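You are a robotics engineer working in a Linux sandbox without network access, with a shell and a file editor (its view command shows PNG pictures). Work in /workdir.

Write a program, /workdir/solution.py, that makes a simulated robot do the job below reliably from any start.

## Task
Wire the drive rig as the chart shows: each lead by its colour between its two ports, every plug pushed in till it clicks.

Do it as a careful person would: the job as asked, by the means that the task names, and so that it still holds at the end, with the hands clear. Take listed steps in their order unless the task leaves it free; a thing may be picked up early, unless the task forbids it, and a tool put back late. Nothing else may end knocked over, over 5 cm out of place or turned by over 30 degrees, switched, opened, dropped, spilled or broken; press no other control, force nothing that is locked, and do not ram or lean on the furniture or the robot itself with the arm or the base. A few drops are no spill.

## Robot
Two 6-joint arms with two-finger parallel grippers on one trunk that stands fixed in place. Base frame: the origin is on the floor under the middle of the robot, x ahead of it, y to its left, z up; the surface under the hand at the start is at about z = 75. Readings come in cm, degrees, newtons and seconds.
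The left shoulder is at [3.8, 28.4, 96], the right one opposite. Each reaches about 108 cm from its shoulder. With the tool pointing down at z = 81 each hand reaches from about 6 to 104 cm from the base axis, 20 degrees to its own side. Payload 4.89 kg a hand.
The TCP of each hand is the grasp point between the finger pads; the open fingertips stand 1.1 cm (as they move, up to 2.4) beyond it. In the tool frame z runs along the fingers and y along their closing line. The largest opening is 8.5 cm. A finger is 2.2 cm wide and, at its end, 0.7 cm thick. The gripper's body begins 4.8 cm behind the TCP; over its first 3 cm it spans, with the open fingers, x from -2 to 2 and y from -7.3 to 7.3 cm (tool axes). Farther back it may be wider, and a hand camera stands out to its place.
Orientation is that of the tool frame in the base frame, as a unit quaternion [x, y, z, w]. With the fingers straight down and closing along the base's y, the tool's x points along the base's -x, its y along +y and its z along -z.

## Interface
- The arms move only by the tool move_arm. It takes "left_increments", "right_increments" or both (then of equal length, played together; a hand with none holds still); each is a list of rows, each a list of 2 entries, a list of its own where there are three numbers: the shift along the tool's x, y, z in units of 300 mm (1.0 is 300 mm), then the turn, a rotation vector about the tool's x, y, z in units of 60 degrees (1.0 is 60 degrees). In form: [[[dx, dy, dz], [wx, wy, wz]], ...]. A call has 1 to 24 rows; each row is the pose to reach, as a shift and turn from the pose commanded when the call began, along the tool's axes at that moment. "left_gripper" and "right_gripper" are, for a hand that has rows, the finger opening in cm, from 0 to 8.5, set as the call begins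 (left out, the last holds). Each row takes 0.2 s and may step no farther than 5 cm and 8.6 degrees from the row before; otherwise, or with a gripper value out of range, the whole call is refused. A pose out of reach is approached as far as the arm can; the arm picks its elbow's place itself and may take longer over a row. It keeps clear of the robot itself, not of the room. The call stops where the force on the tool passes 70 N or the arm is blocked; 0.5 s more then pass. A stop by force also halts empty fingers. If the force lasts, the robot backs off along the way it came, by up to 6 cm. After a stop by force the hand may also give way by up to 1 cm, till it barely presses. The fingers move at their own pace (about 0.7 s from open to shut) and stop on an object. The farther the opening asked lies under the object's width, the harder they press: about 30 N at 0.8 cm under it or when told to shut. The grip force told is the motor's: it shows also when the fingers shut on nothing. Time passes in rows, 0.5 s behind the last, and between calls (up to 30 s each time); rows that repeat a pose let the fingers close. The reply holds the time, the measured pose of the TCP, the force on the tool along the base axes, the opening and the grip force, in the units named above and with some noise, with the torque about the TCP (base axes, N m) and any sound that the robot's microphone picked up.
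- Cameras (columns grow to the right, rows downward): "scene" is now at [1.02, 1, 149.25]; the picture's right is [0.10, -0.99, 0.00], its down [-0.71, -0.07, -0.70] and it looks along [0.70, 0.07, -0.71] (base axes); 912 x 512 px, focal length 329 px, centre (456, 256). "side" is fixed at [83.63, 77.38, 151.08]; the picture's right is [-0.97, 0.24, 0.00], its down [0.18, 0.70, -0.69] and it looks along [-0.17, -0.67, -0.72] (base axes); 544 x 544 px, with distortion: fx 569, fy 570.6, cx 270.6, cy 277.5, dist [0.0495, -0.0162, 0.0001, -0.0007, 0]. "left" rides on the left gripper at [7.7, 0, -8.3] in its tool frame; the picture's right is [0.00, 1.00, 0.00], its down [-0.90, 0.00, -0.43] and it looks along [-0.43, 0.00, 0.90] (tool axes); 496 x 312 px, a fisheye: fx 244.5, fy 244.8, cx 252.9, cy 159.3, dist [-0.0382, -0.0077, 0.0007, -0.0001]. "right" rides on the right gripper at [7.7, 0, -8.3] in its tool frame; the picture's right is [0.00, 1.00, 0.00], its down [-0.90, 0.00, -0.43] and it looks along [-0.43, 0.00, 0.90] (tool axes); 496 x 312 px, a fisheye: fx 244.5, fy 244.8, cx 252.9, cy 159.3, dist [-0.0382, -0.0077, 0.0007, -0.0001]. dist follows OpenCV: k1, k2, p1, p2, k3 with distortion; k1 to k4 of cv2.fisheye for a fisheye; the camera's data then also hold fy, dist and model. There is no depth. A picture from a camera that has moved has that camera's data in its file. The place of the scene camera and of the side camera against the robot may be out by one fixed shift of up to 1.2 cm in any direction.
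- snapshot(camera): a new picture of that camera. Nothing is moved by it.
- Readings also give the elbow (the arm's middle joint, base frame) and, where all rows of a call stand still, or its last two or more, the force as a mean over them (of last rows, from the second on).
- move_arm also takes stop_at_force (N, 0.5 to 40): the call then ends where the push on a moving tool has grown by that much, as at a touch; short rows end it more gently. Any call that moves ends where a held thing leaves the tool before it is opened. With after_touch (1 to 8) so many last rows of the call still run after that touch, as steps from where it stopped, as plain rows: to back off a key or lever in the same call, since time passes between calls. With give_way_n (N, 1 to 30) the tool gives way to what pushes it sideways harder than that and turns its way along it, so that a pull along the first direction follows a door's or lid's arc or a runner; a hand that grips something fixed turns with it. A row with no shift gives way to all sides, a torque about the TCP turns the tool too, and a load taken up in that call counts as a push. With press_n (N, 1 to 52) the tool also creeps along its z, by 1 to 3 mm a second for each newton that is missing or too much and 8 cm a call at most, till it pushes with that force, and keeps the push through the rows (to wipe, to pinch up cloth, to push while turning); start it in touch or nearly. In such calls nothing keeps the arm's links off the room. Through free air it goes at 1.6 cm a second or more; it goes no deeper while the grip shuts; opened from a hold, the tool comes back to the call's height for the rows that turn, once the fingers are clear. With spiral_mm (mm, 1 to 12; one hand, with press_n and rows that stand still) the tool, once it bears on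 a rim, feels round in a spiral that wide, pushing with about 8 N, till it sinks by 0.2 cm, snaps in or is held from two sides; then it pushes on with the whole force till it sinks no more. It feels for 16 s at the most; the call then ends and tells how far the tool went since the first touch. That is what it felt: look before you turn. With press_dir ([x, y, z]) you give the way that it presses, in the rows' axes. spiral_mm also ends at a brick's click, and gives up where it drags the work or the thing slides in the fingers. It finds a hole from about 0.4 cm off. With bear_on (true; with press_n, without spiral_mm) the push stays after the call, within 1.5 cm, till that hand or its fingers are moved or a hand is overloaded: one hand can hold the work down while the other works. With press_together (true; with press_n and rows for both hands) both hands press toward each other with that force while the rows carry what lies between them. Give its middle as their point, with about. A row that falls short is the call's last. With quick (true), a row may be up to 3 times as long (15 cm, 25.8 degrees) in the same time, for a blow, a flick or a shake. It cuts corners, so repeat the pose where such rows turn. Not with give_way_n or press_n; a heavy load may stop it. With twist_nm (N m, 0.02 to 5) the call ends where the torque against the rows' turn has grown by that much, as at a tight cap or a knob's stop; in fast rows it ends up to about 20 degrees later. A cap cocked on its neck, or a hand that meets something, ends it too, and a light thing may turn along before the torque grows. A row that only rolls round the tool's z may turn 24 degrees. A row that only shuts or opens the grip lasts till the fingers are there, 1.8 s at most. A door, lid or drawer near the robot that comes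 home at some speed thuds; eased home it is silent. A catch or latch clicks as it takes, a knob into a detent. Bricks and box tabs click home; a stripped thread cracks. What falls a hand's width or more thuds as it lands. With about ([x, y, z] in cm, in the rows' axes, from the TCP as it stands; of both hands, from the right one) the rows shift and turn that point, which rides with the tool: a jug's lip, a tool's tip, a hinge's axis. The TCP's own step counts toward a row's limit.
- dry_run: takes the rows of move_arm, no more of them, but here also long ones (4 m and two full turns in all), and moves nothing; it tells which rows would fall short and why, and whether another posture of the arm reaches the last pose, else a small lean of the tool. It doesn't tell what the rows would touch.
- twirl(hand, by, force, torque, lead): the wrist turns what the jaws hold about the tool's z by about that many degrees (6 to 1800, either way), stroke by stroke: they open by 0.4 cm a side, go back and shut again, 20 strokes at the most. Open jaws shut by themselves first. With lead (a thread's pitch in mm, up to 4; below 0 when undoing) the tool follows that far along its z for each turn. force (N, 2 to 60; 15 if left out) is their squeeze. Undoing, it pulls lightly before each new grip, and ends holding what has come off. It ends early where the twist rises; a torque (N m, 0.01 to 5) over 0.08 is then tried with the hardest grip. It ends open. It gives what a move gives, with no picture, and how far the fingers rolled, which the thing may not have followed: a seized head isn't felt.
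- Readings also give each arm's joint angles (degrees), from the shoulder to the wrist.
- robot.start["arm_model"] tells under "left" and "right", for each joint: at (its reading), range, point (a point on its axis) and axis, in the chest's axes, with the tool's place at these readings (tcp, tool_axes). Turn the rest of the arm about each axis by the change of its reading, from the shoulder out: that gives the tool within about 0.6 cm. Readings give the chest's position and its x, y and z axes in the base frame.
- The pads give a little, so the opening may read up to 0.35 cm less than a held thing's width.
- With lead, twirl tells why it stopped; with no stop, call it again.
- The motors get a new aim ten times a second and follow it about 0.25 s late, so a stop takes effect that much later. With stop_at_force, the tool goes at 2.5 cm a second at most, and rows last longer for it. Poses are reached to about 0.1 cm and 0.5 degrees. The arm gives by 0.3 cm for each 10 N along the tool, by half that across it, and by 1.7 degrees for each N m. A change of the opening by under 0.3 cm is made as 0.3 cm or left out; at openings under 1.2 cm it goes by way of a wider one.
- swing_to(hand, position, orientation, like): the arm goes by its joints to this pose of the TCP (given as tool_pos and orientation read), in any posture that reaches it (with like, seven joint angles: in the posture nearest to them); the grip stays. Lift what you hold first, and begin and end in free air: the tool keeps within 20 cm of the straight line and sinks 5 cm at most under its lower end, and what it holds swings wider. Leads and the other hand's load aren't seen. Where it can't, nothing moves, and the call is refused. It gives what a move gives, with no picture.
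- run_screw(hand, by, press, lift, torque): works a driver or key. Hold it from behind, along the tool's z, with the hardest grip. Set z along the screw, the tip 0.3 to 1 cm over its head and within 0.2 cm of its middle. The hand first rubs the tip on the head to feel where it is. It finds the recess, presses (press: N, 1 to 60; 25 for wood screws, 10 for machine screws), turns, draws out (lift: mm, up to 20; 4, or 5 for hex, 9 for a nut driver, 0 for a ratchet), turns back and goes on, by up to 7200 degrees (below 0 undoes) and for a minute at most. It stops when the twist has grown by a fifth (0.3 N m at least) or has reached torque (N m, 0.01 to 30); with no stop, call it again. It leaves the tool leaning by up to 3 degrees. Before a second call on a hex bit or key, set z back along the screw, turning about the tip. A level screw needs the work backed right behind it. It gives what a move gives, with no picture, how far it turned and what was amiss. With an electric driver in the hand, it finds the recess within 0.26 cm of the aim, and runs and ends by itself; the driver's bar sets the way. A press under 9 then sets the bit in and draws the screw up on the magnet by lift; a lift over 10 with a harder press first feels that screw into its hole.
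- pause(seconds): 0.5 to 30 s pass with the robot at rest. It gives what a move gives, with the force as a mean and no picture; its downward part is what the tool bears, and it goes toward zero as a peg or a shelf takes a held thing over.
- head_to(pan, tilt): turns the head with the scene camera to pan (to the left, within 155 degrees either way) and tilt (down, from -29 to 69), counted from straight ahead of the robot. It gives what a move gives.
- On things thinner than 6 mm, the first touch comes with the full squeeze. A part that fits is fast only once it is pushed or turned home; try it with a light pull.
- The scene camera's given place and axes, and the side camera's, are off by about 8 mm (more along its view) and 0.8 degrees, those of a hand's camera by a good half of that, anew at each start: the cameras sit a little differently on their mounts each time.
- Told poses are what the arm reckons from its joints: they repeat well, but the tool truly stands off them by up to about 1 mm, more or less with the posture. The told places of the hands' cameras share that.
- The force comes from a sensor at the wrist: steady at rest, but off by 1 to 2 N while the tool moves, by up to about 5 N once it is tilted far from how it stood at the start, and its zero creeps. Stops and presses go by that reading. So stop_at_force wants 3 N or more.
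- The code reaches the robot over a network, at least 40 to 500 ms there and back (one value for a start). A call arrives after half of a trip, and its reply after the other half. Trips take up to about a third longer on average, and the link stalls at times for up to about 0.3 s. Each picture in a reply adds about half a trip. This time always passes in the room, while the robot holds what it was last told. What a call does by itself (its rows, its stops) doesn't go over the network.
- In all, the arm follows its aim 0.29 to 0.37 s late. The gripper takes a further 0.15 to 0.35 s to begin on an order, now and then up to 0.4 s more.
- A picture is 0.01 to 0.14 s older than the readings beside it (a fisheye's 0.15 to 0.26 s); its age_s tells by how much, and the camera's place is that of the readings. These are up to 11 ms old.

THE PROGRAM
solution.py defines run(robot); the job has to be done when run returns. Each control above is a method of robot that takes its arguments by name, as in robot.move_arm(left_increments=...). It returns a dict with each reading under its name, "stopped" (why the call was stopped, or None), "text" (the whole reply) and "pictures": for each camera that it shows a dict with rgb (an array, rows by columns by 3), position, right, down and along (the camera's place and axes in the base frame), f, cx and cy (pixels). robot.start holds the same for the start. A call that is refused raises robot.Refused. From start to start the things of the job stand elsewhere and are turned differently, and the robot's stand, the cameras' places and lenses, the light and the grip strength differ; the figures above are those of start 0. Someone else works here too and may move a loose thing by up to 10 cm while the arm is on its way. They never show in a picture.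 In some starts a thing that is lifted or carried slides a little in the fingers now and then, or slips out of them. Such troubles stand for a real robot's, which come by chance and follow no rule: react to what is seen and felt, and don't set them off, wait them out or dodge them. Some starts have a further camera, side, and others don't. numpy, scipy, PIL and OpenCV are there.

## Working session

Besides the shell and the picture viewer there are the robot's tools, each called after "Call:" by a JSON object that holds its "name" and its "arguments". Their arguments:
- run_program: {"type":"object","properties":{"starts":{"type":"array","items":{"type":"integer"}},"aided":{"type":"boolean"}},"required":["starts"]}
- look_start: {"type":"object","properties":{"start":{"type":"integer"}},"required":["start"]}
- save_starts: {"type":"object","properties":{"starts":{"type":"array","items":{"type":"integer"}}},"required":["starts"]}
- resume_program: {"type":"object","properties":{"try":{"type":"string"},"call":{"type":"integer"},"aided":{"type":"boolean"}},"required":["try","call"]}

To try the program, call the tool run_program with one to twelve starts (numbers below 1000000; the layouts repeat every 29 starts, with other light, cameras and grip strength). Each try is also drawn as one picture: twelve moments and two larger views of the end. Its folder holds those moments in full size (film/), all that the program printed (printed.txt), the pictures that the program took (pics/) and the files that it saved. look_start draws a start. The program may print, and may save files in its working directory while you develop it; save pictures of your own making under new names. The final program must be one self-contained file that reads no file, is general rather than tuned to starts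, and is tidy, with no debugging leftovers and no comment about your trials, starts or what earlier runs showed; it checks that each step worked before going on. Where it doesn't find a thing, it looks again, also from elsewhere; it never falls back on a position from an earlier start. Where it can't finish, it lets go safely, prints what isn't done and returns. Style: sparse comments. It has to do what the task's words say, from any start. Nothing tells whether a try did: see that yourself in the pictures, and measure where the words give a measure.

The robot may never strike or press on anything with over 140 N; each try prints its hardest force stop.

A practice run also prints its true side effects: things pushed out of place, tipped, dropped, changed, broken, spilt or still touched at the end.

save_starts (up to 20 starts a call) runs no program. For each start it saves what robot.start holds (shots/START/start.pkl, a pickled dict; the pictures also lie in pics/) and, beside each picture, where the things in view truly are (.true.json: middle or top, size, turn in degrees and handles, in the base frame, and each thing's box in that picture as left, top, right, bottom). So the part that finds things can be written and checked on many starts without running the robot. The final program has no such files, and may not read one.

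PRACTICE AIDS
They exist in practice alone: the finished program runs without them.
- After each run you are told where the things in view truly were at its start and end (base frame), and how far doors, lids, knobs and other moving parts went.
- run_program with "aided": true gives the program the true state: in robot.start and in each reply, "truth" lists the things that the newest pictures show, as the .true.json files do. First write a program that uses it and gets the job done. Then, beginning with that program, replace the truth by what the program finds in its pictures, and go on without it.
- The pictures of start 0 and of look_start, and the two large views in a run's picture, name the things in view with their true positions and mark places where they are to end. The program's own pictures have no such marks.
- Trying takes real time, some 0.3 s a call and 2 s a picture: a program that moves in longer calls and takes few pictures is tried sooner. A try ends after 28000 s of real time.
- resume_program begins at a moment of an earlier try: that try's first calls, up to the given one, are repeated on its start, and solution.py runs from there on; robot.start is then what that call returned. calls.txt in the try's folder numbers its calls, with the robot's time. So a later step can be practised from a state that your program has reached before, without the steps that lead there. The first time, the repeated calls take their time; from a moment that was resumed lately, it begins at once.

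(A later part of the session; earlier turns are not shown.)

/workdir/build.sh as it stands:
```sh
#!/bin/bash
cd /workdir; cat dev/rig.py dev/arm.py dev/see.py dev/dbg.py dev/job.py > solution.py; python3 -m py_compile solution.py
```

```bash
cd /workdir && cat dev/job.py
```

```text
WIRING = {'red': (0, 2), 'yellow': (1, 3), 'green': (4, 6), 'blue': (5, 7), 'white': (8, 9)}
OPENING = {'side': 2.8, 'ends': 4.0, 'cable': 1.8}
AHEAD = 0.25
CARRY = 5.5
STATIONS = ((-12, 26, 22.6, 0), (-39, 26, 22.6, 0), (-24, 36, 20, 70), (-16, 18, 18, -50))
PROBES = ((0, 0), (0, 0.15), (0, -0.15), (0.13, 0), (-0.13, 0))
Grip = namedtuple('Grip', 'hand kind tip yaw pitch cost')

class Setback(Exception):
    """A step didn't work, and the bench needs a new look."""

def total_turn(plug):
    """How far the cable turns between leaving its port and the loose plug's heading."""
    chords = np.diff(plug.cable[4:-3:4], axis=0)
    return wrap(np.diff([180, *bearing(chords), plug.heading])).sum()

def by_rig(xy):
    return on_board(xy, 7) | on_board(xy * [1, 0.95], 4)

def in_bow(xy, colour):
    """Whether points lie where a finished lead of the colour does."""
    left, right = PORT_Y[list(WIRING[colour])]
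    return (xy[..., 0] > -17) & (xy[..., 1] < left + 4) & (xy[..., 1] > right - 4)

def trailing(plug, goals):
    """Where a loose lead's far plug ends up as this one goes to each goal, and how much the cable is bunched on the way."""
    far = np.tile(plug.cable[0], (len(goals), 1))
    least = start = min(np.linalg.norm(plug.cable[0] - plug.xy) - 3, 22)
    for here in np.linspace(plug.xy, goals, 16):
        span = np.linalg.norm(far - here, axis=1) + 1e-6
        far, least = here + (far - here) * np.minimum((LEAD - 1.5) / span, 1)[:, None], np.minimum(least, span)
    return far, start - least

class Job:
    def __init__(self, robot):
        self.arms = Arms(robot)
        self.rig = None
        self.seated = set()
        self.setbacks = Counter()
        self.on_edge = set()
        self.cables, self.plugs = {}, []
        self.grid = Grid((-51, -56), (10, 58), 0.15)
        self.hull = {kind: np.vstack([box_points(lo, hi, 0.9) for lo, hi in gripper_boxes(width)]) - [0, 0, TIP]
                     for kind, width in OPENING.items()}

    def pose(self, tip, yaw, pitch, roll=0):
        """The TCP's pose that puts the fingertips at a point of the rig's frame."""
        yaw += self.rig.yaw
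        return np.array([*(self.rig.world(tip) - TIP * tool_axes(yaw, pitch, roll)[:, 2]), yaw, pitch, roll])

    def hover(self, grip, height):
        return self.pose(grip.tip + [0, 0, height], grip.yaw, grip.pitch)

    def tip(self, hand):
        return self.rig.local(self.arms.pose(hand)[:3] + TIP * self.arms.axes(hand)[:, 2])

    def possible(self, hand, kind, tip, yaw, pitch, roll=0, margin=0.5):
        if not all(in_reach(hand, self.pose(np.add(tip, [0, 0, z]), yaw, pitch, roll), margin) for z in (0, CARRY)):
            return False
        x, y, z = (self.hull[kind] @ tool_axes(yaw, pitch, roll).T + tip).T
        x += margin
        hit = (abs(y) < BOARD_Y + margin) & ((x > 0) & (z < BOX_TOP + 0.5) | (x > 1.5) & (z < 9.5)) | (x > 9) & (abs(y) < 45)
        for k in self.seated:
            hit |= (x > -3.9) & (abs(y - PORT_Y[k]) < 0.9 + margin) & (z < PORT_Z + 1.0)
        return not hit.any()

    def ports(self, colour):
        return [k for k in WIRING[colour] if k in self.seated]

    def survey(self):
        """Finds the cables and the loose plugs, looking from further places while any is missing."""
        views = []
        for x, y, z, yaw in STATIONS:
            self.arms.move({hand: [self.pose([x, y * side, z], yaw * side, 0)] for hand, side in HANDS.items()},
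                           dict.fromkeys(HANDS, OPENING['side']), hold=2)
            tag(self, 'survey')  # dbg
            views += [self.arms.view(hand) for hand in HANDS]
            bench = Bench(views, self.rig, self.grid, self.seated)
            leads = {colour: bench.lead(colour, self.ports(colour)) for colour in COLOURS}
            if all(lead and all(plug.score for plug in lead[1]) for lead in leads.values()):
                break
        self.cables = {colour: lead[0] for colour, lead in leads.items() if lead}
        self.plugs = [plug for lead in leads.values() if lead for plug in lead[1]]
        dbg_bench(self, bench)  # dbg
        return [k for colour in COLOURS for k in self.ports(colour) if not bench.leaves(colour, k)]

    def foreign_cables(self, colour):
        return np.vstack([np.zeros((0, 2))] + [cable for other, cable in self.cables.items() if other != colour])

    def awkwardness(self, xy, colour, bows):
        """How hard a plug would be to take at each point, with the leads named in bows in place."""
        under = np.any([in_bow(xy, other) for other in bows if other != colour] + [xy[:, 0] > 99], 0)
        return 6 * by_rig(xy) + 2 * under + 0.5 * np.maximum(3.5 - gap(xy, self.foreign_cables(colour)), 0)

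    def crowding(self, plug, kind):
        """0 where the fingers have room beside a plug, 1 where a cable lies under them, None where they can't go."""
        turn = rot_z(plug.heading)[:2, :2]
        along, across = abs((np.vstack([self.foreign_cables(plug.colour), plug.cable[:-16]]) - plug.xy) @ turn).T
        bodies = np.vstack([[1e3, 1e3]] + [other.point(*box_points((-2.0, -0.6), (2.2, 0.6), 0.6).T)
                                          for other in self.plugs if other.cable is not plug.cable])
        size = {'side': (1.7, 2.9), 'ends': (3.3, 1.4)}[kind]
        if not plug.score or ((along < 1.7) & (across < 0.55)).any() or (abs((bodies - plug.xy) @ turn) < size).all(1).any():
            return None
        return int(((along < size[0] + 0.4) & (across < size[1])).any())

    def grip(self, hand, plug, kind, yaw, pitch, margin=0.5):
        crowding = self.crowding(plug, kind)
        if crowding is None:
            return None
        if kind == 'side':
            tips = [[*plug.point(-AHEAD), 1.1 * np.sin(np.radians(pitch)) + (0.45 if crowding else 0.12)]]
        else:
            tips = [[*(plug.xy - back * heading_vector(yaw)), 0.85] for back in (0.2, 0.45, 0.7, 0.85, 1.0)]
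            margin = min(margin + 0.1, 0.3)
        cost = 1.2 * crowding + 2 * (kind == 'ends') + 0.02 * pitch - 0.004 * HANDS[hand] * plug.xy[1]
        return next((Grip(hand, kind, np.array(tip), yaw, pitch, cost) for tip in tips
                     if self.possible(hand, kind, tip, yaw, pitch, margin=margin)), None)

    def insertions(self, plug):
        """Ways to take a plug straight to a port, so that its lead ends as a plain bow."""
        colour = plug.colour
        for port in set(WIRING[colour]) - self.seated:
            side = 1 if port == max(WIRING[colour]) else -1
            far, bunched = trailing(plug, np.array([[-3, PORT_Y[port]]]))
            trail = side * wrap(180 - bearing(far[0] - [0, PORT_Y[port]]))
            finished = [other for other in COLOURS if self.ports(other)]
            covered = sum(in_bow(other.xy, colour) or by_rig(other.xy) for other in self.plugs if other.colour != colour)
            for yaw in plug.heading + np.array([-360, 0, 360]):
                if self.ports(colour):
                    cost = 12 * (abs(total_turn(plug) - yaw - 180 * side) > 180)
                else:
                    cost = (abs(yaw + 90 * side) / 90 + abs(trail - 50) / 40 + 0.3 * bunched[0] + 6 * min(covered, 2)
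                            + self.awkwardness(far, colour, finished)[0] - 0.04 * self.cables[colour][:, 0].max())
                for hand, pitch in product(HANDS, (8, 15, 22)):
                    seat = self.pose([-BODY[0], PORT_Y[port], PORT_Z], 0, pitch)
                    grip = in_reach(hand, seat) and abs(yaw) < 200 and self.grip(hand, plug, 'side', yaw, pitch)
                    if grip:
                        yield cost + grip.cost, partial(self.connect, plug, grip, port)

    def free_spots(self, plug, source, back=0):
        """Open places for the point of a lead that lies back cm behind a plug, with their costs, the best first."""
        colour, done, anchor = plug.colour, self.ports(plug.colour), plug.cable[0]
        spots = box_points((-39, -44), (-11, 44), 2)
        cost = 0.6 * np.maximum(5 - gap(spots, np.vstack([self.foreign_cables(colour), plug.cable[:-30]])), 0)
        if done:
            ideal = anchor + 24 * heading_vector(230 if done[0] == min(WIRING[colour]) else 130)
            cost[gap(spots, anchor) > LEAD - TAIL - back - 3] = np.inf
        else:
            ideal = [-21, source[1] + np.clip(PORT_Y[list(WIRING[colour])].mean() - plug.cable[:, 1].mean(), -15, 15)]
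            cost += 1.5 * (spots[:, 0] > -18)
        if back:
            cost += 0.4 * np.maximum(back + 8 - gap(spots, plug.xy), 0) + 0.2 * np.maximum(spots[:, 0] + 18 + back * (not done), 0)
        elif not done:
            far, bunched = trailing(plug, spots)
            cost += 0.3 * bunched + 0.3 * self.awkwardness(far, colour, COLOURS)
        cost += 0.06 * gap(spots, ideal)
        return [(spots[k], cost[k]) for k in np.argsort(cost)[:90:3] if np.isfinite(cost[k])]

    def placing(self, plug, grip, spots, heading):
        """The first of the spots that a grip can go to, the turn on the way there, and the cost."""
        done = self.ports(plug.colour)
        for spot, cost in spots:
            if grip.kind == 'cable':
                wanted = 0.5 * wrap(bearing(spot - plug.cable[0]) - heading)
            elif done:
                wanted = (80 if done[0] == min(WIRING[plug.colour]) else -80) - total_turn(plug)
            else:
                wanted = wrap(bearing(spot - plug.cable[0]) - heading)
            for turn in wanted * np.array([1, 0.75, 0.5, 0.25]):
                if self.possible(grip.hand, grip.kind, [*spot, grip.tip[2]], grip.yaw + turn, grip.pitch):
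                    return spot, turn, abs(wanted - turn) / 40 + abs(grip.yaw) / 400 + 0.4 * cost

    def shifts(self, plug):
        """Ways to lay a plug in the open, where it can be taken well."""
        spots = self.free_spots(plug, plug.xy)
        ways = [('side', 0, 8), ('side', 180, 8), ('side', 0, 22), ('side', 180, 22), ('ends', 90, 25), ('ends', -90, 25)]
        for hand, (kind, offset, pitch) in product(HANDS, ways):
            grip = self.grip(hand, plug, kind, wrap(plug.heading + offset), pitch)
            place = grip and self.placing(plug, grip, spots, plug.heading)
            if place:
                yield grip.cost + place[2], partial(self.shift, plug, grip, *place[:2])

    def drags(self, plug):
        """Ways to pull a plug free by its cable."""
        others = np.vstack([self.foreign_cables(plug.colour), plug.cable[:1]])
        for n in range(9, min(len(plug.cable) - 18, 44), 3):
            xy, heading = plug.cable[-n], bearing(plug.cable[2 - n] - plug.cable[-2 - n])
            own = np.vstack([plug.cable[:-n - 8], plug.cable[len(plug.cable) - n + 8:]])
            room = min(gap(xy, np.vstack([others, own]))[0], gap(xy, [other.xy for other in self.plugs])[0] - 1.5)
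            spots = self.free_spots(plug, xy, n * STRIDE) if room > 1.1 else []
            for hand, offset, pitch in product(HANDS, (0, 180), (0, 15)):
                grip = Grip(hand, 'cable', np.array([*xy, 1.1 * np.sin(np.radians(pitch))]), wrap(heading + offset), pitch, 0)
                place = spots and self.possible(*grip[:5]) and self.placing(plug, grip, spots, heading)
                if place:
                    yield 1.2 * max(3 - room, 0) + 0.1 * pitch + place[2], partial(self.shift, plug, grip, *place[:2])

    def rolls(self, plug):
        """Ways to tip a plug that lies in the open on to its next side."""
        if plug.xy[0] < -9 and self.crowding(plug, 'side') is not None:
            for hand, offset, roll in product(HANDS, (0, 180), (58, -58)):
                grip = Grip(hand, 'side', np.array([*plug.xy, 0.75]), wrap(plug.heading + offset), 0, 0)
                lean = -tool_axes(grip.yaw, 0, roll)[:2, 2]
                room = gap(plug.xy + np.outer([4, 7, 10], lean), [other.xy for other in self.plugs if other is not plug] or [[1e3, 1e3]])
                if room.min() > 3.5 and self.possible(*grip[:5]) and self.possible(*grip[:5], roll):
                    yield lean[0] + 1 + abs(grip.yaw) / 400, partial(self.roll, plug, grip, roll)

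    def next_step(self):
        """The cheapest step: a begun lead is finished first, then the rig's front is cleared, then a new lead is begun."""
        best = (np.inf, None, None)
        for plug in self.plugs:
            colour = plug.colour
            if self.ports(colour):
                ways = [(0, self.insertions), (2, self.shifts), (8, self.drags)]
            elif by_rig(plug.xy):
                ways = [(4, self.insertions), (5, self.shifts), (10, self.drags)]
            elif any(in_bow(plug.xy, other) for other in COLOURS if other != colour):
                ways = [(7, self.insertions), (10, self.shifts), (13, self.drags)]
            else:
                ways = [(8, self.insertions), (14, self.shifts), (18, self.drags)]
            if any(name == colour and np.hypot(x - plug.xy[0], y - plug.xy[1]) < 5 for name, x, y in self.on_edge):
                ways = [(-2, self.rolls)] + [(base + 6, way) for base, way in ways]
            for base, way in ways:
                name = (colour, way.__name__)
                base += 2.5 * self.setbacks[name]
                if base < best[0]:
                    best = min([best] + [(base + cost, name, action) for cost, action in way(plug)], key=lambda step: step[0])
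        return best

    def look_closely(self, plug, grip):
        """Goes over what is to be taken and returns the grip that suits it as it lies now."""
        turned = grip._replace(yaw=grip.yaw - 80 * np.sign(grip.yaw or 1))
        for path in ([self.hover(grip, CARRY)], [self.hover(grip, 10), self.hover(turned, 10)]):
            self.arms.go(grip.hand, *path, hold=2)
            tag(self, 'close')  # dbg
            bench = Bench([self.arms.view(grip.hand)], self.rig, Grid(grip.tip[:2] - 7, grip.tip[:2] + 7, 0.08), self.seated)
            if grip.kind == 'cable':
                offsets = np.arange(-1.5, 1.51, 0.05)
                line = grip.tip[:2] + np.outer(offsets, heading_vector(grip.yaw + 90))
                seen = bench.grid.read(bench.grid.blur(bench.colour[plug.colour], 0.15), line - 0.5 * bench.slant(line))
                if seen.max() > 0.4:
                    return grip._replace(tip=np.r_[line[(seen - 0.1 * abs(offsets)).argmax()], grip.tip[2]])
                break
            seen = bench.fit(plug.colour, plug.xy, plug.heading + np.arange(-30, 31, 15), 1.5)
            dbg_plug(self, 'close', seen)  # dbg
            if seen.score > 0.45:
                seen.cable = plug.cable
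                if len(path) > 1:
                    self.arms.go(grip.hand, path[0])
                fitted = self.grip(grip.hand, seen, grip.kind, grip.yaw + wrap(seen.heading - plug.heading), grip.pitch, 0.1)
                if not fitted:
                    raise Setback('there is no room to take it')
                return fitted
        raise Setback('it is no longer there')

    def take(self, plug, grip, least_height=0):
        """Takes a plug or its cable; returns the grip as it came out."""
        arms, hand = self.arms, grip.hand
        paths = {other: [park_pose(other)] for other in HANDS if other != hand}
        arms.move({**paths, hand: [self.hover(grip, 13)]}, {hand: OPENING[grip.kind]})
        grip = self.look_closely(plug, grip)
        grip.tip[2] = max(grip.tip[2], least_height)
        arms.go(hand, self.hover(grip, CARRY), self.hover(grip, 1.6))
        if np.linalg.norm(self.tip(hand) - grip.tip - [0, 0, 1.6]) > 0.5:
            raise Setback('the hand did not get there')
        arms.go(hand, self.hover(grip, -0.1 * (grip.kind == 'cable')), step=0.15, stop_at_force=3.5)
        dbg(self, hand, 'down')  # dbg
        if self.tip(hand)[2] > grip.tip[2] + 0.6:
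            raise Setback('the fingers landed on something')
        least, most = {'side': (1.25, 1.65), 'ends': (2.3, 3.4), 'cable': (0.1, 0.5)}[grip.kind]
        arms.stay(hand, grip=0)
        dbg(self, hand, 'shut')  # dbg
        if grip.kind == 'side' and most < arms.width(hand) < 2.4:
            arms.stay(hand, grip=OPENING['side'])
            arms.go(hand, self.pose([*grip.tip[:2], 0.6 + 1.1 * np.sin(np.radians(grip.pitch))], grip.yaw, grip.pitch))
            arms.stay(hand, grip=0)
            dbg(self, hand, 'shut again')  # dbg
        if not least < arms.width(hand) < most:
            raise Setback('the grip missed')
        return grip._replace(tip=self.tip(hand))

    def carry(self, grip, lift, *path):
        """Lifts what the hand holds, draws it away from the rig and takes it along a path."""
        width = self.arms.width(grip.hand)
        away = self.pose([min(grip.tip[0], -8), grip.tip[1], grip.tip[2] + lift], grip.yaw, grip.pitch)
        stopped = self.arms.go(grip.hand, self.hover(grip, lift), away, *path, step=2.0, hold=2)
        dbg(self, grip.hand, 'carried')  # dbg
        if stopped or self.arms.width(grip.hand) < 0.6 * width - 0.05:
            raise Setback('it slipped or caught on the way')

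    def lay_down(self, grip, spot, yaw):
        self.arms.go(grip.hand, self.pose([*spot, grip.tip[2] + 0.8], yaw, grip.pitch), step=1.5)
        self.arms.go(grip.hand, self.pose([*spot, grip.tip[2] + 0.05], yaw, grip.pitch), step=0.2, stop_at_force=4)

    def let_go(self, hand):
        """Opens the fingers a little and lifts the hand clear."""
        arms = self.arms
        if arms.now[hand + '_finger_force'] > 5:
            arms.stay(hand, grip=min(arms.width(hand) + 1.2, 8.5))
        pose = arms.pose(hand)
        if pose[2] < TABLE + 15:
            arms.go(hand, [*pose[:2], TABLE + 16, *pose[3:]])

    def shift(self, plug, grip, spot, turn):
        grip = self.take(plug, grip)
        lift, yaw = {'side': 3.0, 'ends': 1.2, 'cable': 1.2}[grip.kind], grip.yaw + turn
        self.note_edge(plug, grip, spot, 1.43)
        self.carry(grip, lift, self.pose([*spot, grip.tip[2] + lift], yaw, grip.pitch))
        self.lay_down(grip, spot, yaw)

    def note_edge(self, plug, grip, spot, limit):
        """Notes a flat plug that lies on its edge: it is a little narrower that way."""
        on_edge = grip.kind == 'side' and WIRING[plug.colour][0] in SQUARE and self.arms.width(grip.hand) < limit
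        self.on_edge = {mark for mark in self.on_edge if mark[0] != plug.colour} | ({(plug.colour, *spot)} if on_edge else set())
        return on_edge

    def roll(self, plug, grip, roll):
        grip = self.take(plug, grip, grip.tip[2])
        self.note_edge(plug, grip, plug.xy, 0)
        arms, hand, yaw = self.arms, grip.hand, grip.yaw
        arms.go(hand, self.hover(grip, 2), self.pose(grip.tip + [0, 0, 2], yaw, 0, roll), self.pose(grip.tip + [0, 0, 1.2], yaw, 0, roll))
        arms.go(hand, self.pose(grip.tip, yaw, 0, roll), step=0.15, stop_at_force=3.5)
        dbg(self, hand, 'rolled')  # dbg
        tip, lean = self.tip(hand) + [0, 0, 0.3], -tool_axes(yaw, 0, roll)[:, 2]
        arms.go(hand, self.pose(tip, yaw, 0, roll), grip=arms.width(hand) + 0.7, hold=4)
        arms.go(hand, self.pose(tip + lean * [2.5, 2.5, 1], yaw, 0, roll), step=0.5)
        arms.go(hand, self.pose(tip + 10 * lean, yaw, 0, roll), self.pose(tip + [0, 0, 14], yaw, 0))

    def connect(self, plug, grip, port):
        grip = self.take(plug, grip)
        if self.note_edge(plug, grip, plug.xy, 1.43):
            raise Setback('its plug lies on edge')
        seat = np.array([-BODY[0] - AHEAD, PORT_Y[port], PORT_Z + grip.tip[2] - BODY[2]])
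        before = seat - [1.65 if port in SQUARE else 1.3, 0, 0]
        self.carry(grip, CARRY, self.pose([-8, PORT_Y[port], grip.tip[2] + CARRY], 0, grip.pitch),
                   self.pose(before - [0.8, 0, 0], 0, grip.pitch))
        tag(self, f'standoff {port}'); self.arms.view(grip.hand); dbg_held(self, grip, plug)  # dbg
        most = 28 + 6 * min(self.setbacks[plug.colour, 'insertions'], 2)
        for dy, dz in PROBES:
            self.arms.go(grip.hand, self.pose(before + [0, dy, dz], 0, grip.pitch))
            dbg(self, grip.hand, f'probe {dy} {dz}')  # dbg
            if self.push(grip.hand, seat, most):
                self.seated.add(port)
                return
            self.arms.nudge(grip.hand, (before[0] - self.tip(grip.hand)[0] - 0.9) * self.rig.axes[:, 0])
        done = self.ports(plug.colour)
        spot = [-19, np.mean([PORT_Y[port]] + [PORT_Y[k] for k in done])]
        yaw = np.sign(PORT_Y[port] - PORT_Y[list(WIRING[plug.colour])].mean()) * 60
        self.note_edge(plug, grip, spot, 1.46)
        self.arms.go(grip.hand, self.pose([-8, PORT_Y[port], seat[2] + 1.5], 0, grip.pitch),
                     self.pose([*spot, seat[2]], yaw, grip.pitch), step=2)
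        self.lay_down(grip, spot, yaw)
        raise Setback('it did not go home')

    def push(self, hand, seat, most):
        """Pushes the held plug on by steps till it clicks, and then firmly home; gives up at the force most."""
        arms, way = self.arms, self.rig.axes[:, 0]
        rest, sounds, force = arms.force(hand), len(arms.heard), 0
        for _ in range(18):
            arms.nudge(hand, (0.4 if force < 3 else 0.25) * way, hold=1)
            force, beyond = (rest - arms.force(hand)) @ way, self.tip(hand)[0] - seat[0]
            print(f'      d {beyond:.2f} F {force:.1f}', arms.force(hand) - rest, self.tip(hand)[1:] - seat[1:], arms.width(hand), arms.heard[sounds:])  # dbg
            if any(word in str(arms.heard[sounds:]) for word in ('snap', 'click')):
                arms.nudge(hand, np.clip(22 - force, 1, 15) * 0.033 * way, hold=1)
                print(f'      firm {self.tip(hand)[0] - seat[0]:.2f}', arms.force(hand) - rest)  # dbg
                arms.nudge(hand, -0.028 * ((rest - arms.force(hand)) @ way) * way)
                print(f'      eased {self.tip(hand)[0] - seat[0]:.2f}', arms.force(hand) - rest)  # dbg
                return True
            if force > most or beyond > 0.7 or arms.now['stopped'] or arms.width(hand) < 1:
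                break
        return False

    def inspect(self, ports):
        """Looks closely at the plugs in some ports; forgets those that are out, and returns those that stand proud."""
        proud = []
        for hand, y in (('left', 28), ('left', 10), ('right', -6), ('right', -27)):
            near = [k for k in ports if abs(PORT_Y[k] - y) < 9 and (hand == 'right' or PORT_Y[k] > 2)]
            if near:
                self.arms.move({each: [self.pose([-5, y, 12], 0, 5) if each == hand else park_pose(each)] for each in HANDS}, hold=2)
                tag(self, 'inspect')  # dbg
                bench = Bench([self.arms.view(hand)], self.rig, Grid((-14, y - 14), (1, y + 14), 0.08), height=PORT_Z)
            for k in near:
                colour = next(colour for colour in COLOURS if k in WIRING[colour])
                seen = bench.fit(colour, np.array([-BODY[0] - 0.4, PORT_Y[k]]), [0], 0.8, [0])
                dbg_plug(self, f'inspect {k}', seen)  # dbg
        return proud

    def work(self):
        self.rig = locate_rig(self.arms)
        for _ in range(45):
            doubtful = self.survey()
            if doubtful:
                print('DOUBT', doubtful)  # dbg
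            if len(self.seated) == len(PORT_Y):
                self.inspect(self.seated)
                break
            cost, name, action = self.next_step()
            if action is None:
                break
            dbg_step(self, (cost, name, action))  # dbg
            self.setbacks[name] += 0.3 * (name[1] != 'insertions')
            try:
                action()
            except Setback as reason:
                print(f'{name[0]} lead: {reason}')
                self.setbacks[name] += 1
            self.let_go(action.args[1].hand)

def run(robot):
    robot = Spy(robot)  # dbg
    job = Job(robot)
    try:
        job.work()
        job.arms.move({hand: [park_pose(hand)] for hand in HANDS})
        tag(job, 'end'); job.arms.picture('scene'); dbg_end(job)  # dbg
    finally:
        robot.save(rig=(*job.rig.origin, job.rig.yaw), mount=job.arms.mount)  # dbg
```

```bash
cd /workdir && cat dev/dbg.py dev/data.py dev/sum.py dev/replay.py
```

```text
import pickle
np.set_printoptions(precision=2, suppress=True, linewidth=200)
class Spy:
    def __init__(s, robot):
        s._r = robot; s.log = []; s.last = robot.start; s.tag = ''; s.truth = robot.start.get('truth'); s.n = 0
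    def __getattr__(s, k):
        f = getattr(s._r, k)
        if k in ('start', 'Refused'): return f
        def g(**a):
            r = f(**a); s.n += 1
            if k == 'snapshot':
                s.truth = r.get('truth')
                s.log.append((s.tag, a['camera'], r['pictures'][a['camera']], {**{q: v for q, v in s.last.items() if q not in ('pictures', 'arm_model')}, 'truth': s.truth, 'call': s.n}))
            elif 'time' in r and k != 'dry_run': s.last = r
            return r
        return g
    def save(s, **extra):
        pickle.dump(s.log, open('log.pkl', 'wb')); pickle.dump(extra, open('extra.pkl', 'wb'))
def tplugs(truth, c):
    lead = [t for t in truth if t['name'] == c + ' lead'][0]
    out = []
    for t in truth:
        if t['name'] == c + ' plug':
            p = np.array(t['centre']); q = min(lead['corners'], key=lambda q: np.linalg.norm(p - q))
            hd = np.degrees(np.arctan2(*(p - q)[1::-1]))
            for y in (t['yaw'] + 90, t['yaw'] - 90):
                if abs(wrap(y - hd)) < 8: hd = wrap(y)
            out.append((p, hd, t))
    return sorted(out, key=lambda q: q[0][1])
def show(tag, a, h):
    r = a.now
    print(tag, r['time'], a.pose(h), 'F', r[h + '_ft_force'], 'T', r[h + '_torque'], 'w', r[h + '_gripper_width'], r[h + '_finger_force'], (r['stopped'] or '')[:90], r.get('heard', ''), r.get(f'the {h} tool went since the first touch', ''))
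def unit(a): return np.array([np.cos(np.radians(a)), np.sin(np.radians(a)), 0])

PAL={'red':(255,40,40),'yellow':(255,220,0),'green':(0,220,0),'blue':(60,100,255),'white':(255,255,255)}
def draw(b):
    im=np.zeros((*b.grid.shape,3),np.float32)+40*b.known[...,None]
    for c,e in b.colour.items(): im+=e[...,None]*np.array(PAL[c])*0.85
    return np.clip(im,0,255).astype(np.uint8)
def tbody(truth,c,rig):
    out=[]
    try:
        for p,hd,t in tplugs(truth,c):
            q=p-(0.2*unit(hd) if c in('blue','white') else 0)
            out.append((rig.local(q),wrap(hd-rig.yaw),t))
    except Exception: pass
    return out
def tag(job,t): job.arms.robot.tag=t
def dbg(job,h,t):
    r=job.arms.now
    print('  ',t,r['time'],'tip',job.tip(h),'ang',job.arms.pose(h)[3:].round(1),'F',job.arms.force(h).round(1),'w',r[h+'_gripper_width'],r[h+'_finger_force'],(r['stopped'] or '')[:70],r.get('heard',''))
def terr(job,p):
    tb=tbody(job.arms.robot.truth or [],p.colour,job.rig)
    if not tb: return ''
    q,h,t=min(tb,key=lambda q:np.linalg.norm(q[0][:2]-p.xy))
    return f"err {(p.xy-q[:2])@rot_z(h)[:2,:2]} {wrap(p.heading-h):.0f} z {t.get('foot_top_z')}"
def dbg_plug(job,t,p): print('  ',t,p.colour,p.xy,round(p.heading),f'sc {p.score:.2f}',terr(job,p))
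def dbg_bench(job,b):
    job.nb=getattr(job,'nb',0)+1
    im=draw(b)
    px=lambda xy:np.round((np.asarray(xy)-b.grid.low)/b.grid.cell)[...,::-1].astype(np.int32)
    for c,w in job.cables.items(): cv2.polylines(im,[px(w)],False,(255,0,255),1)
    for p in job.plugs: cv2.arrowedLine(im,tuple(map(int,px(p.xy))),tuple(map(int,px(p.point(3.5)))),(0,255,255),2,tipLength=0.3)
    cv2.imwrite(f'map{job.nb:02d}.png',im[::-1,::-1,::-1])
    print(f'MAP {job.nb} call {job.arms.robot.n} seated',sorted(job.seated),'missing',[c for c in COLOURS if c not in job.cables],' '.join(f'{p.colour[0]}({p.xy[0]:.0f},{p.xy[1]:.0f},{p.heading:.0f})' for p in job.plugs), 'HIDDEN' if any(not p.score for p in job.plugs) else '')
def dbg_step(job,s):
    a=s[2].args; g=a[1]
    print(f'STEP {s[1]} cost {s[0]:.1f} t {job.arms.now["time"]:.0f} {g.hand} {g.kind} tip {g.tip} yaw {g.yaw:.0f} pitch {g.pitch} ->',*[np.round(x,0) for x in a[2:]])
def dbg_held(job,g,p):
    tb=tbody(job.arms.robot.truth or [],p.colour,job.rig); s=''
    if tb:
        tip=job.tip(g.hand); q,h,t=min(tb,key=lambda q:np.linalg.norm(q[0]-tip))
        s=f"inhand {q-tip-[AHEAD,0,BODY[2]-g.tip[2]]} hd {h:.0f} tilt {t['tilt']} z {t.get('foot_top_z')}"
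    print('   held',s)
def dbg_end(job):
    s=''
    for c in COLOURS:
        for q,h,t in tbody(job.arms.robot.truth or [],c,job.rig):
            k=abs(PORT_Y-q[1]).argmin(); s+=f' {c[0]}{k}:{q[0]:.2f}'+('' if abs(q[2]-PORT_Z)<0.2 and k in WIRING[c] else '!!')
    print('END seated',sorted(job.seated),'t',job.arms.now['time'],s)
import sys, pickle, glob; sys.path.insert(0,'dev')
exec(open('dev/rig.py').read()); exec(open('dev/arm.py').read()); exec(open('dev/dbg.py').read())
def load(d):
    L=pickle.load(open(d+'/log.pkl','rb')); X=pickle.load(open(d+'/extra.pkl','rb'))
    return L,Rig(*X['rig']),X['mount']
RUNS=sorted(glob.glob('runs/006_*'))
exec(open('dev/see.py').read())
from mont import mont
def mkview(e,mo):
    tag,cam,pic,r=e
    v=View(pic,mo[cam]); v.clear=clear_pixels(v,np.array(r[cam+'_tool_pos']),Rot.from_quat(r[cam+'_orientation']).as_matrix(),r[cam+'_gripper_width'])
    return v
exec(open('dev/job.py').read())
import sys,re,glob
for d in sorted(glob.glob(f'runs/{sys.argv[1]}')):
    print('==',d); out='';fs=[]
    for l in open(d+'/printed.txt'):
        l=l.rstrip()
        if l.startswith('STEP'):
            m=re.match(r"STEP \('(\w+)', '(\w+)'\) cost (\S+) t (\d+) (\w+) (\w+) tip (\[.*?\]) yaw (\S+) pitch (\d+) -> (.*)",l)
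            out+=f"\n {m[4]} {m[1][0]} {m[2][:3]} {m[5][0]} {m[6]} {' '.join(str(round(float(x))) for x in m[7][1:-1].split()[:2])} y{m[8]} p{m[9]} >{m[10]}"
        elif l.startswith('   shut'): out+=' w'+re.search(r' w (\S+)',l)[1]
        elif l.startswith('   probe'): out+=' |'; fs=[]
        elif l.startswith('      d '):
            t=l.split(); fs.append(float(t[3]))
            if 'snap' in l: out+=f'snap d{t[1]} F{max(fs):.0f}'
        elif l.startswith('   held'): out+=re.sub(r'\s+',' ',l[14:]).split(' hd')[0]+('' if 'tilt 90' in l or 'tilt 89' in l else l[l.find(' tilt'):][:9])
        elif l.startswith('MAP'):
            if 'missing []' not in l or 'HIDDEN' in l: out+='\n'+l
        elif l.startswith('   close'):
            if float(l.split('sc ')[1][:4])<0.6: out+=' closesc'+l.split('sc ')[1][:4]
        elif not l.startswith('  ') and not l.startswith('rig'): out+='\n'+l[:200]
    print(out)
exec(open('dev/data.py').read())
import re,time
def state(d,n):
    """Job as it stood at MAP n of run d"""
    L,rig,mo=load(d)
    line=[l for l in open(d+'/printed.txt') if l.startswith(f'MAP {n} ')][0]
    call=int(line.split()[3]); seated=set(eval(re.search(r'seated (\[.*?\])',line)[1]))
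    i=max(k for k,e in enumerate(L) if e[3]['call']<=call); k=i
    while L[k-1][0]=='survey' and L[k][3]['call']-L[k-1][3]['call']<=3: k-=1
    class R: start={'time':0}; n=0; truth=L[i][3]['truth']
    j=Job(R()); j.rig=rig; j.seated=seated
    views=[mkview(e,mo) for e in L[k:i+1]]
    b=Bench(views,rig,j.grid,seated)
    leads={c:b.lead(c,j.ports(c)) for c in COLOURS}
    j.cables={c:l[0] for c,l in leads.items() if l}; j.plugs=[p for l in leads.values() if l for p in l[1]]
    return j,b,views
if __name__=='__main__':
    for a in sys.argv[1:]:
        d,n=a.split(':'); j,b,v=state('runs/'+d,n); t=time.time(); s=j.next_step()
        print(a,round(time.time()-t,1),[(p.colour[0],p.xy.round(),round(p.heading),round(p.score,2),len(p.cable)/2) for p in j.plugs],[k for c in COLOURS for k in j.ports(c) if not b.leaves(c,k)])
        if s[2]: dbg_step(j,s)
```

View /workdir/start0/pics/000_scene.png

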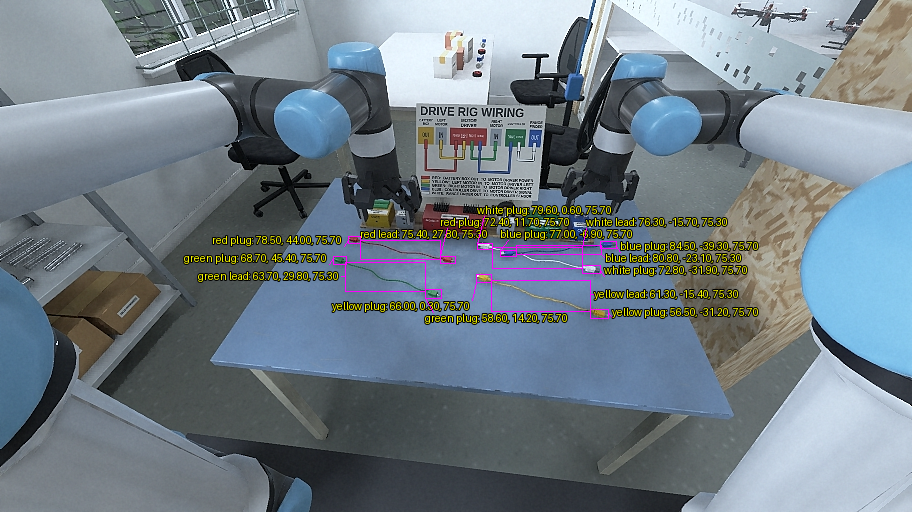

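```bash
cd /workdir && ls runs/007_start14 runs/007_start14/film | head -60; ls runs/007_start14/pics | wc -l; ls v | head -50
```

```text
runs/007_start14:
calls.txt
extra.pkl
film
film.png
log.pkl
map01.png
map02.png
map03.png
map04.png
map05.png
map06.png
map07.png
map08.png
map09.png
map10.png
map11.png
pics
printed.txt
solution.py

runs/007_start14/film:
00_0s.png
01_24s.png
02_53s.png
03_71s.png
04_95s.png
05_122s.png
06_157s.png
07_201s.png
08_254s.png
09_300s.png
10_370s.png
11_431s.png
140
a.png
b.png
c.png
m0.png
m1.png
m2.png
m3.png
```

```bash
cd /workdir && ./build.sh
```

```text
(no output)
```

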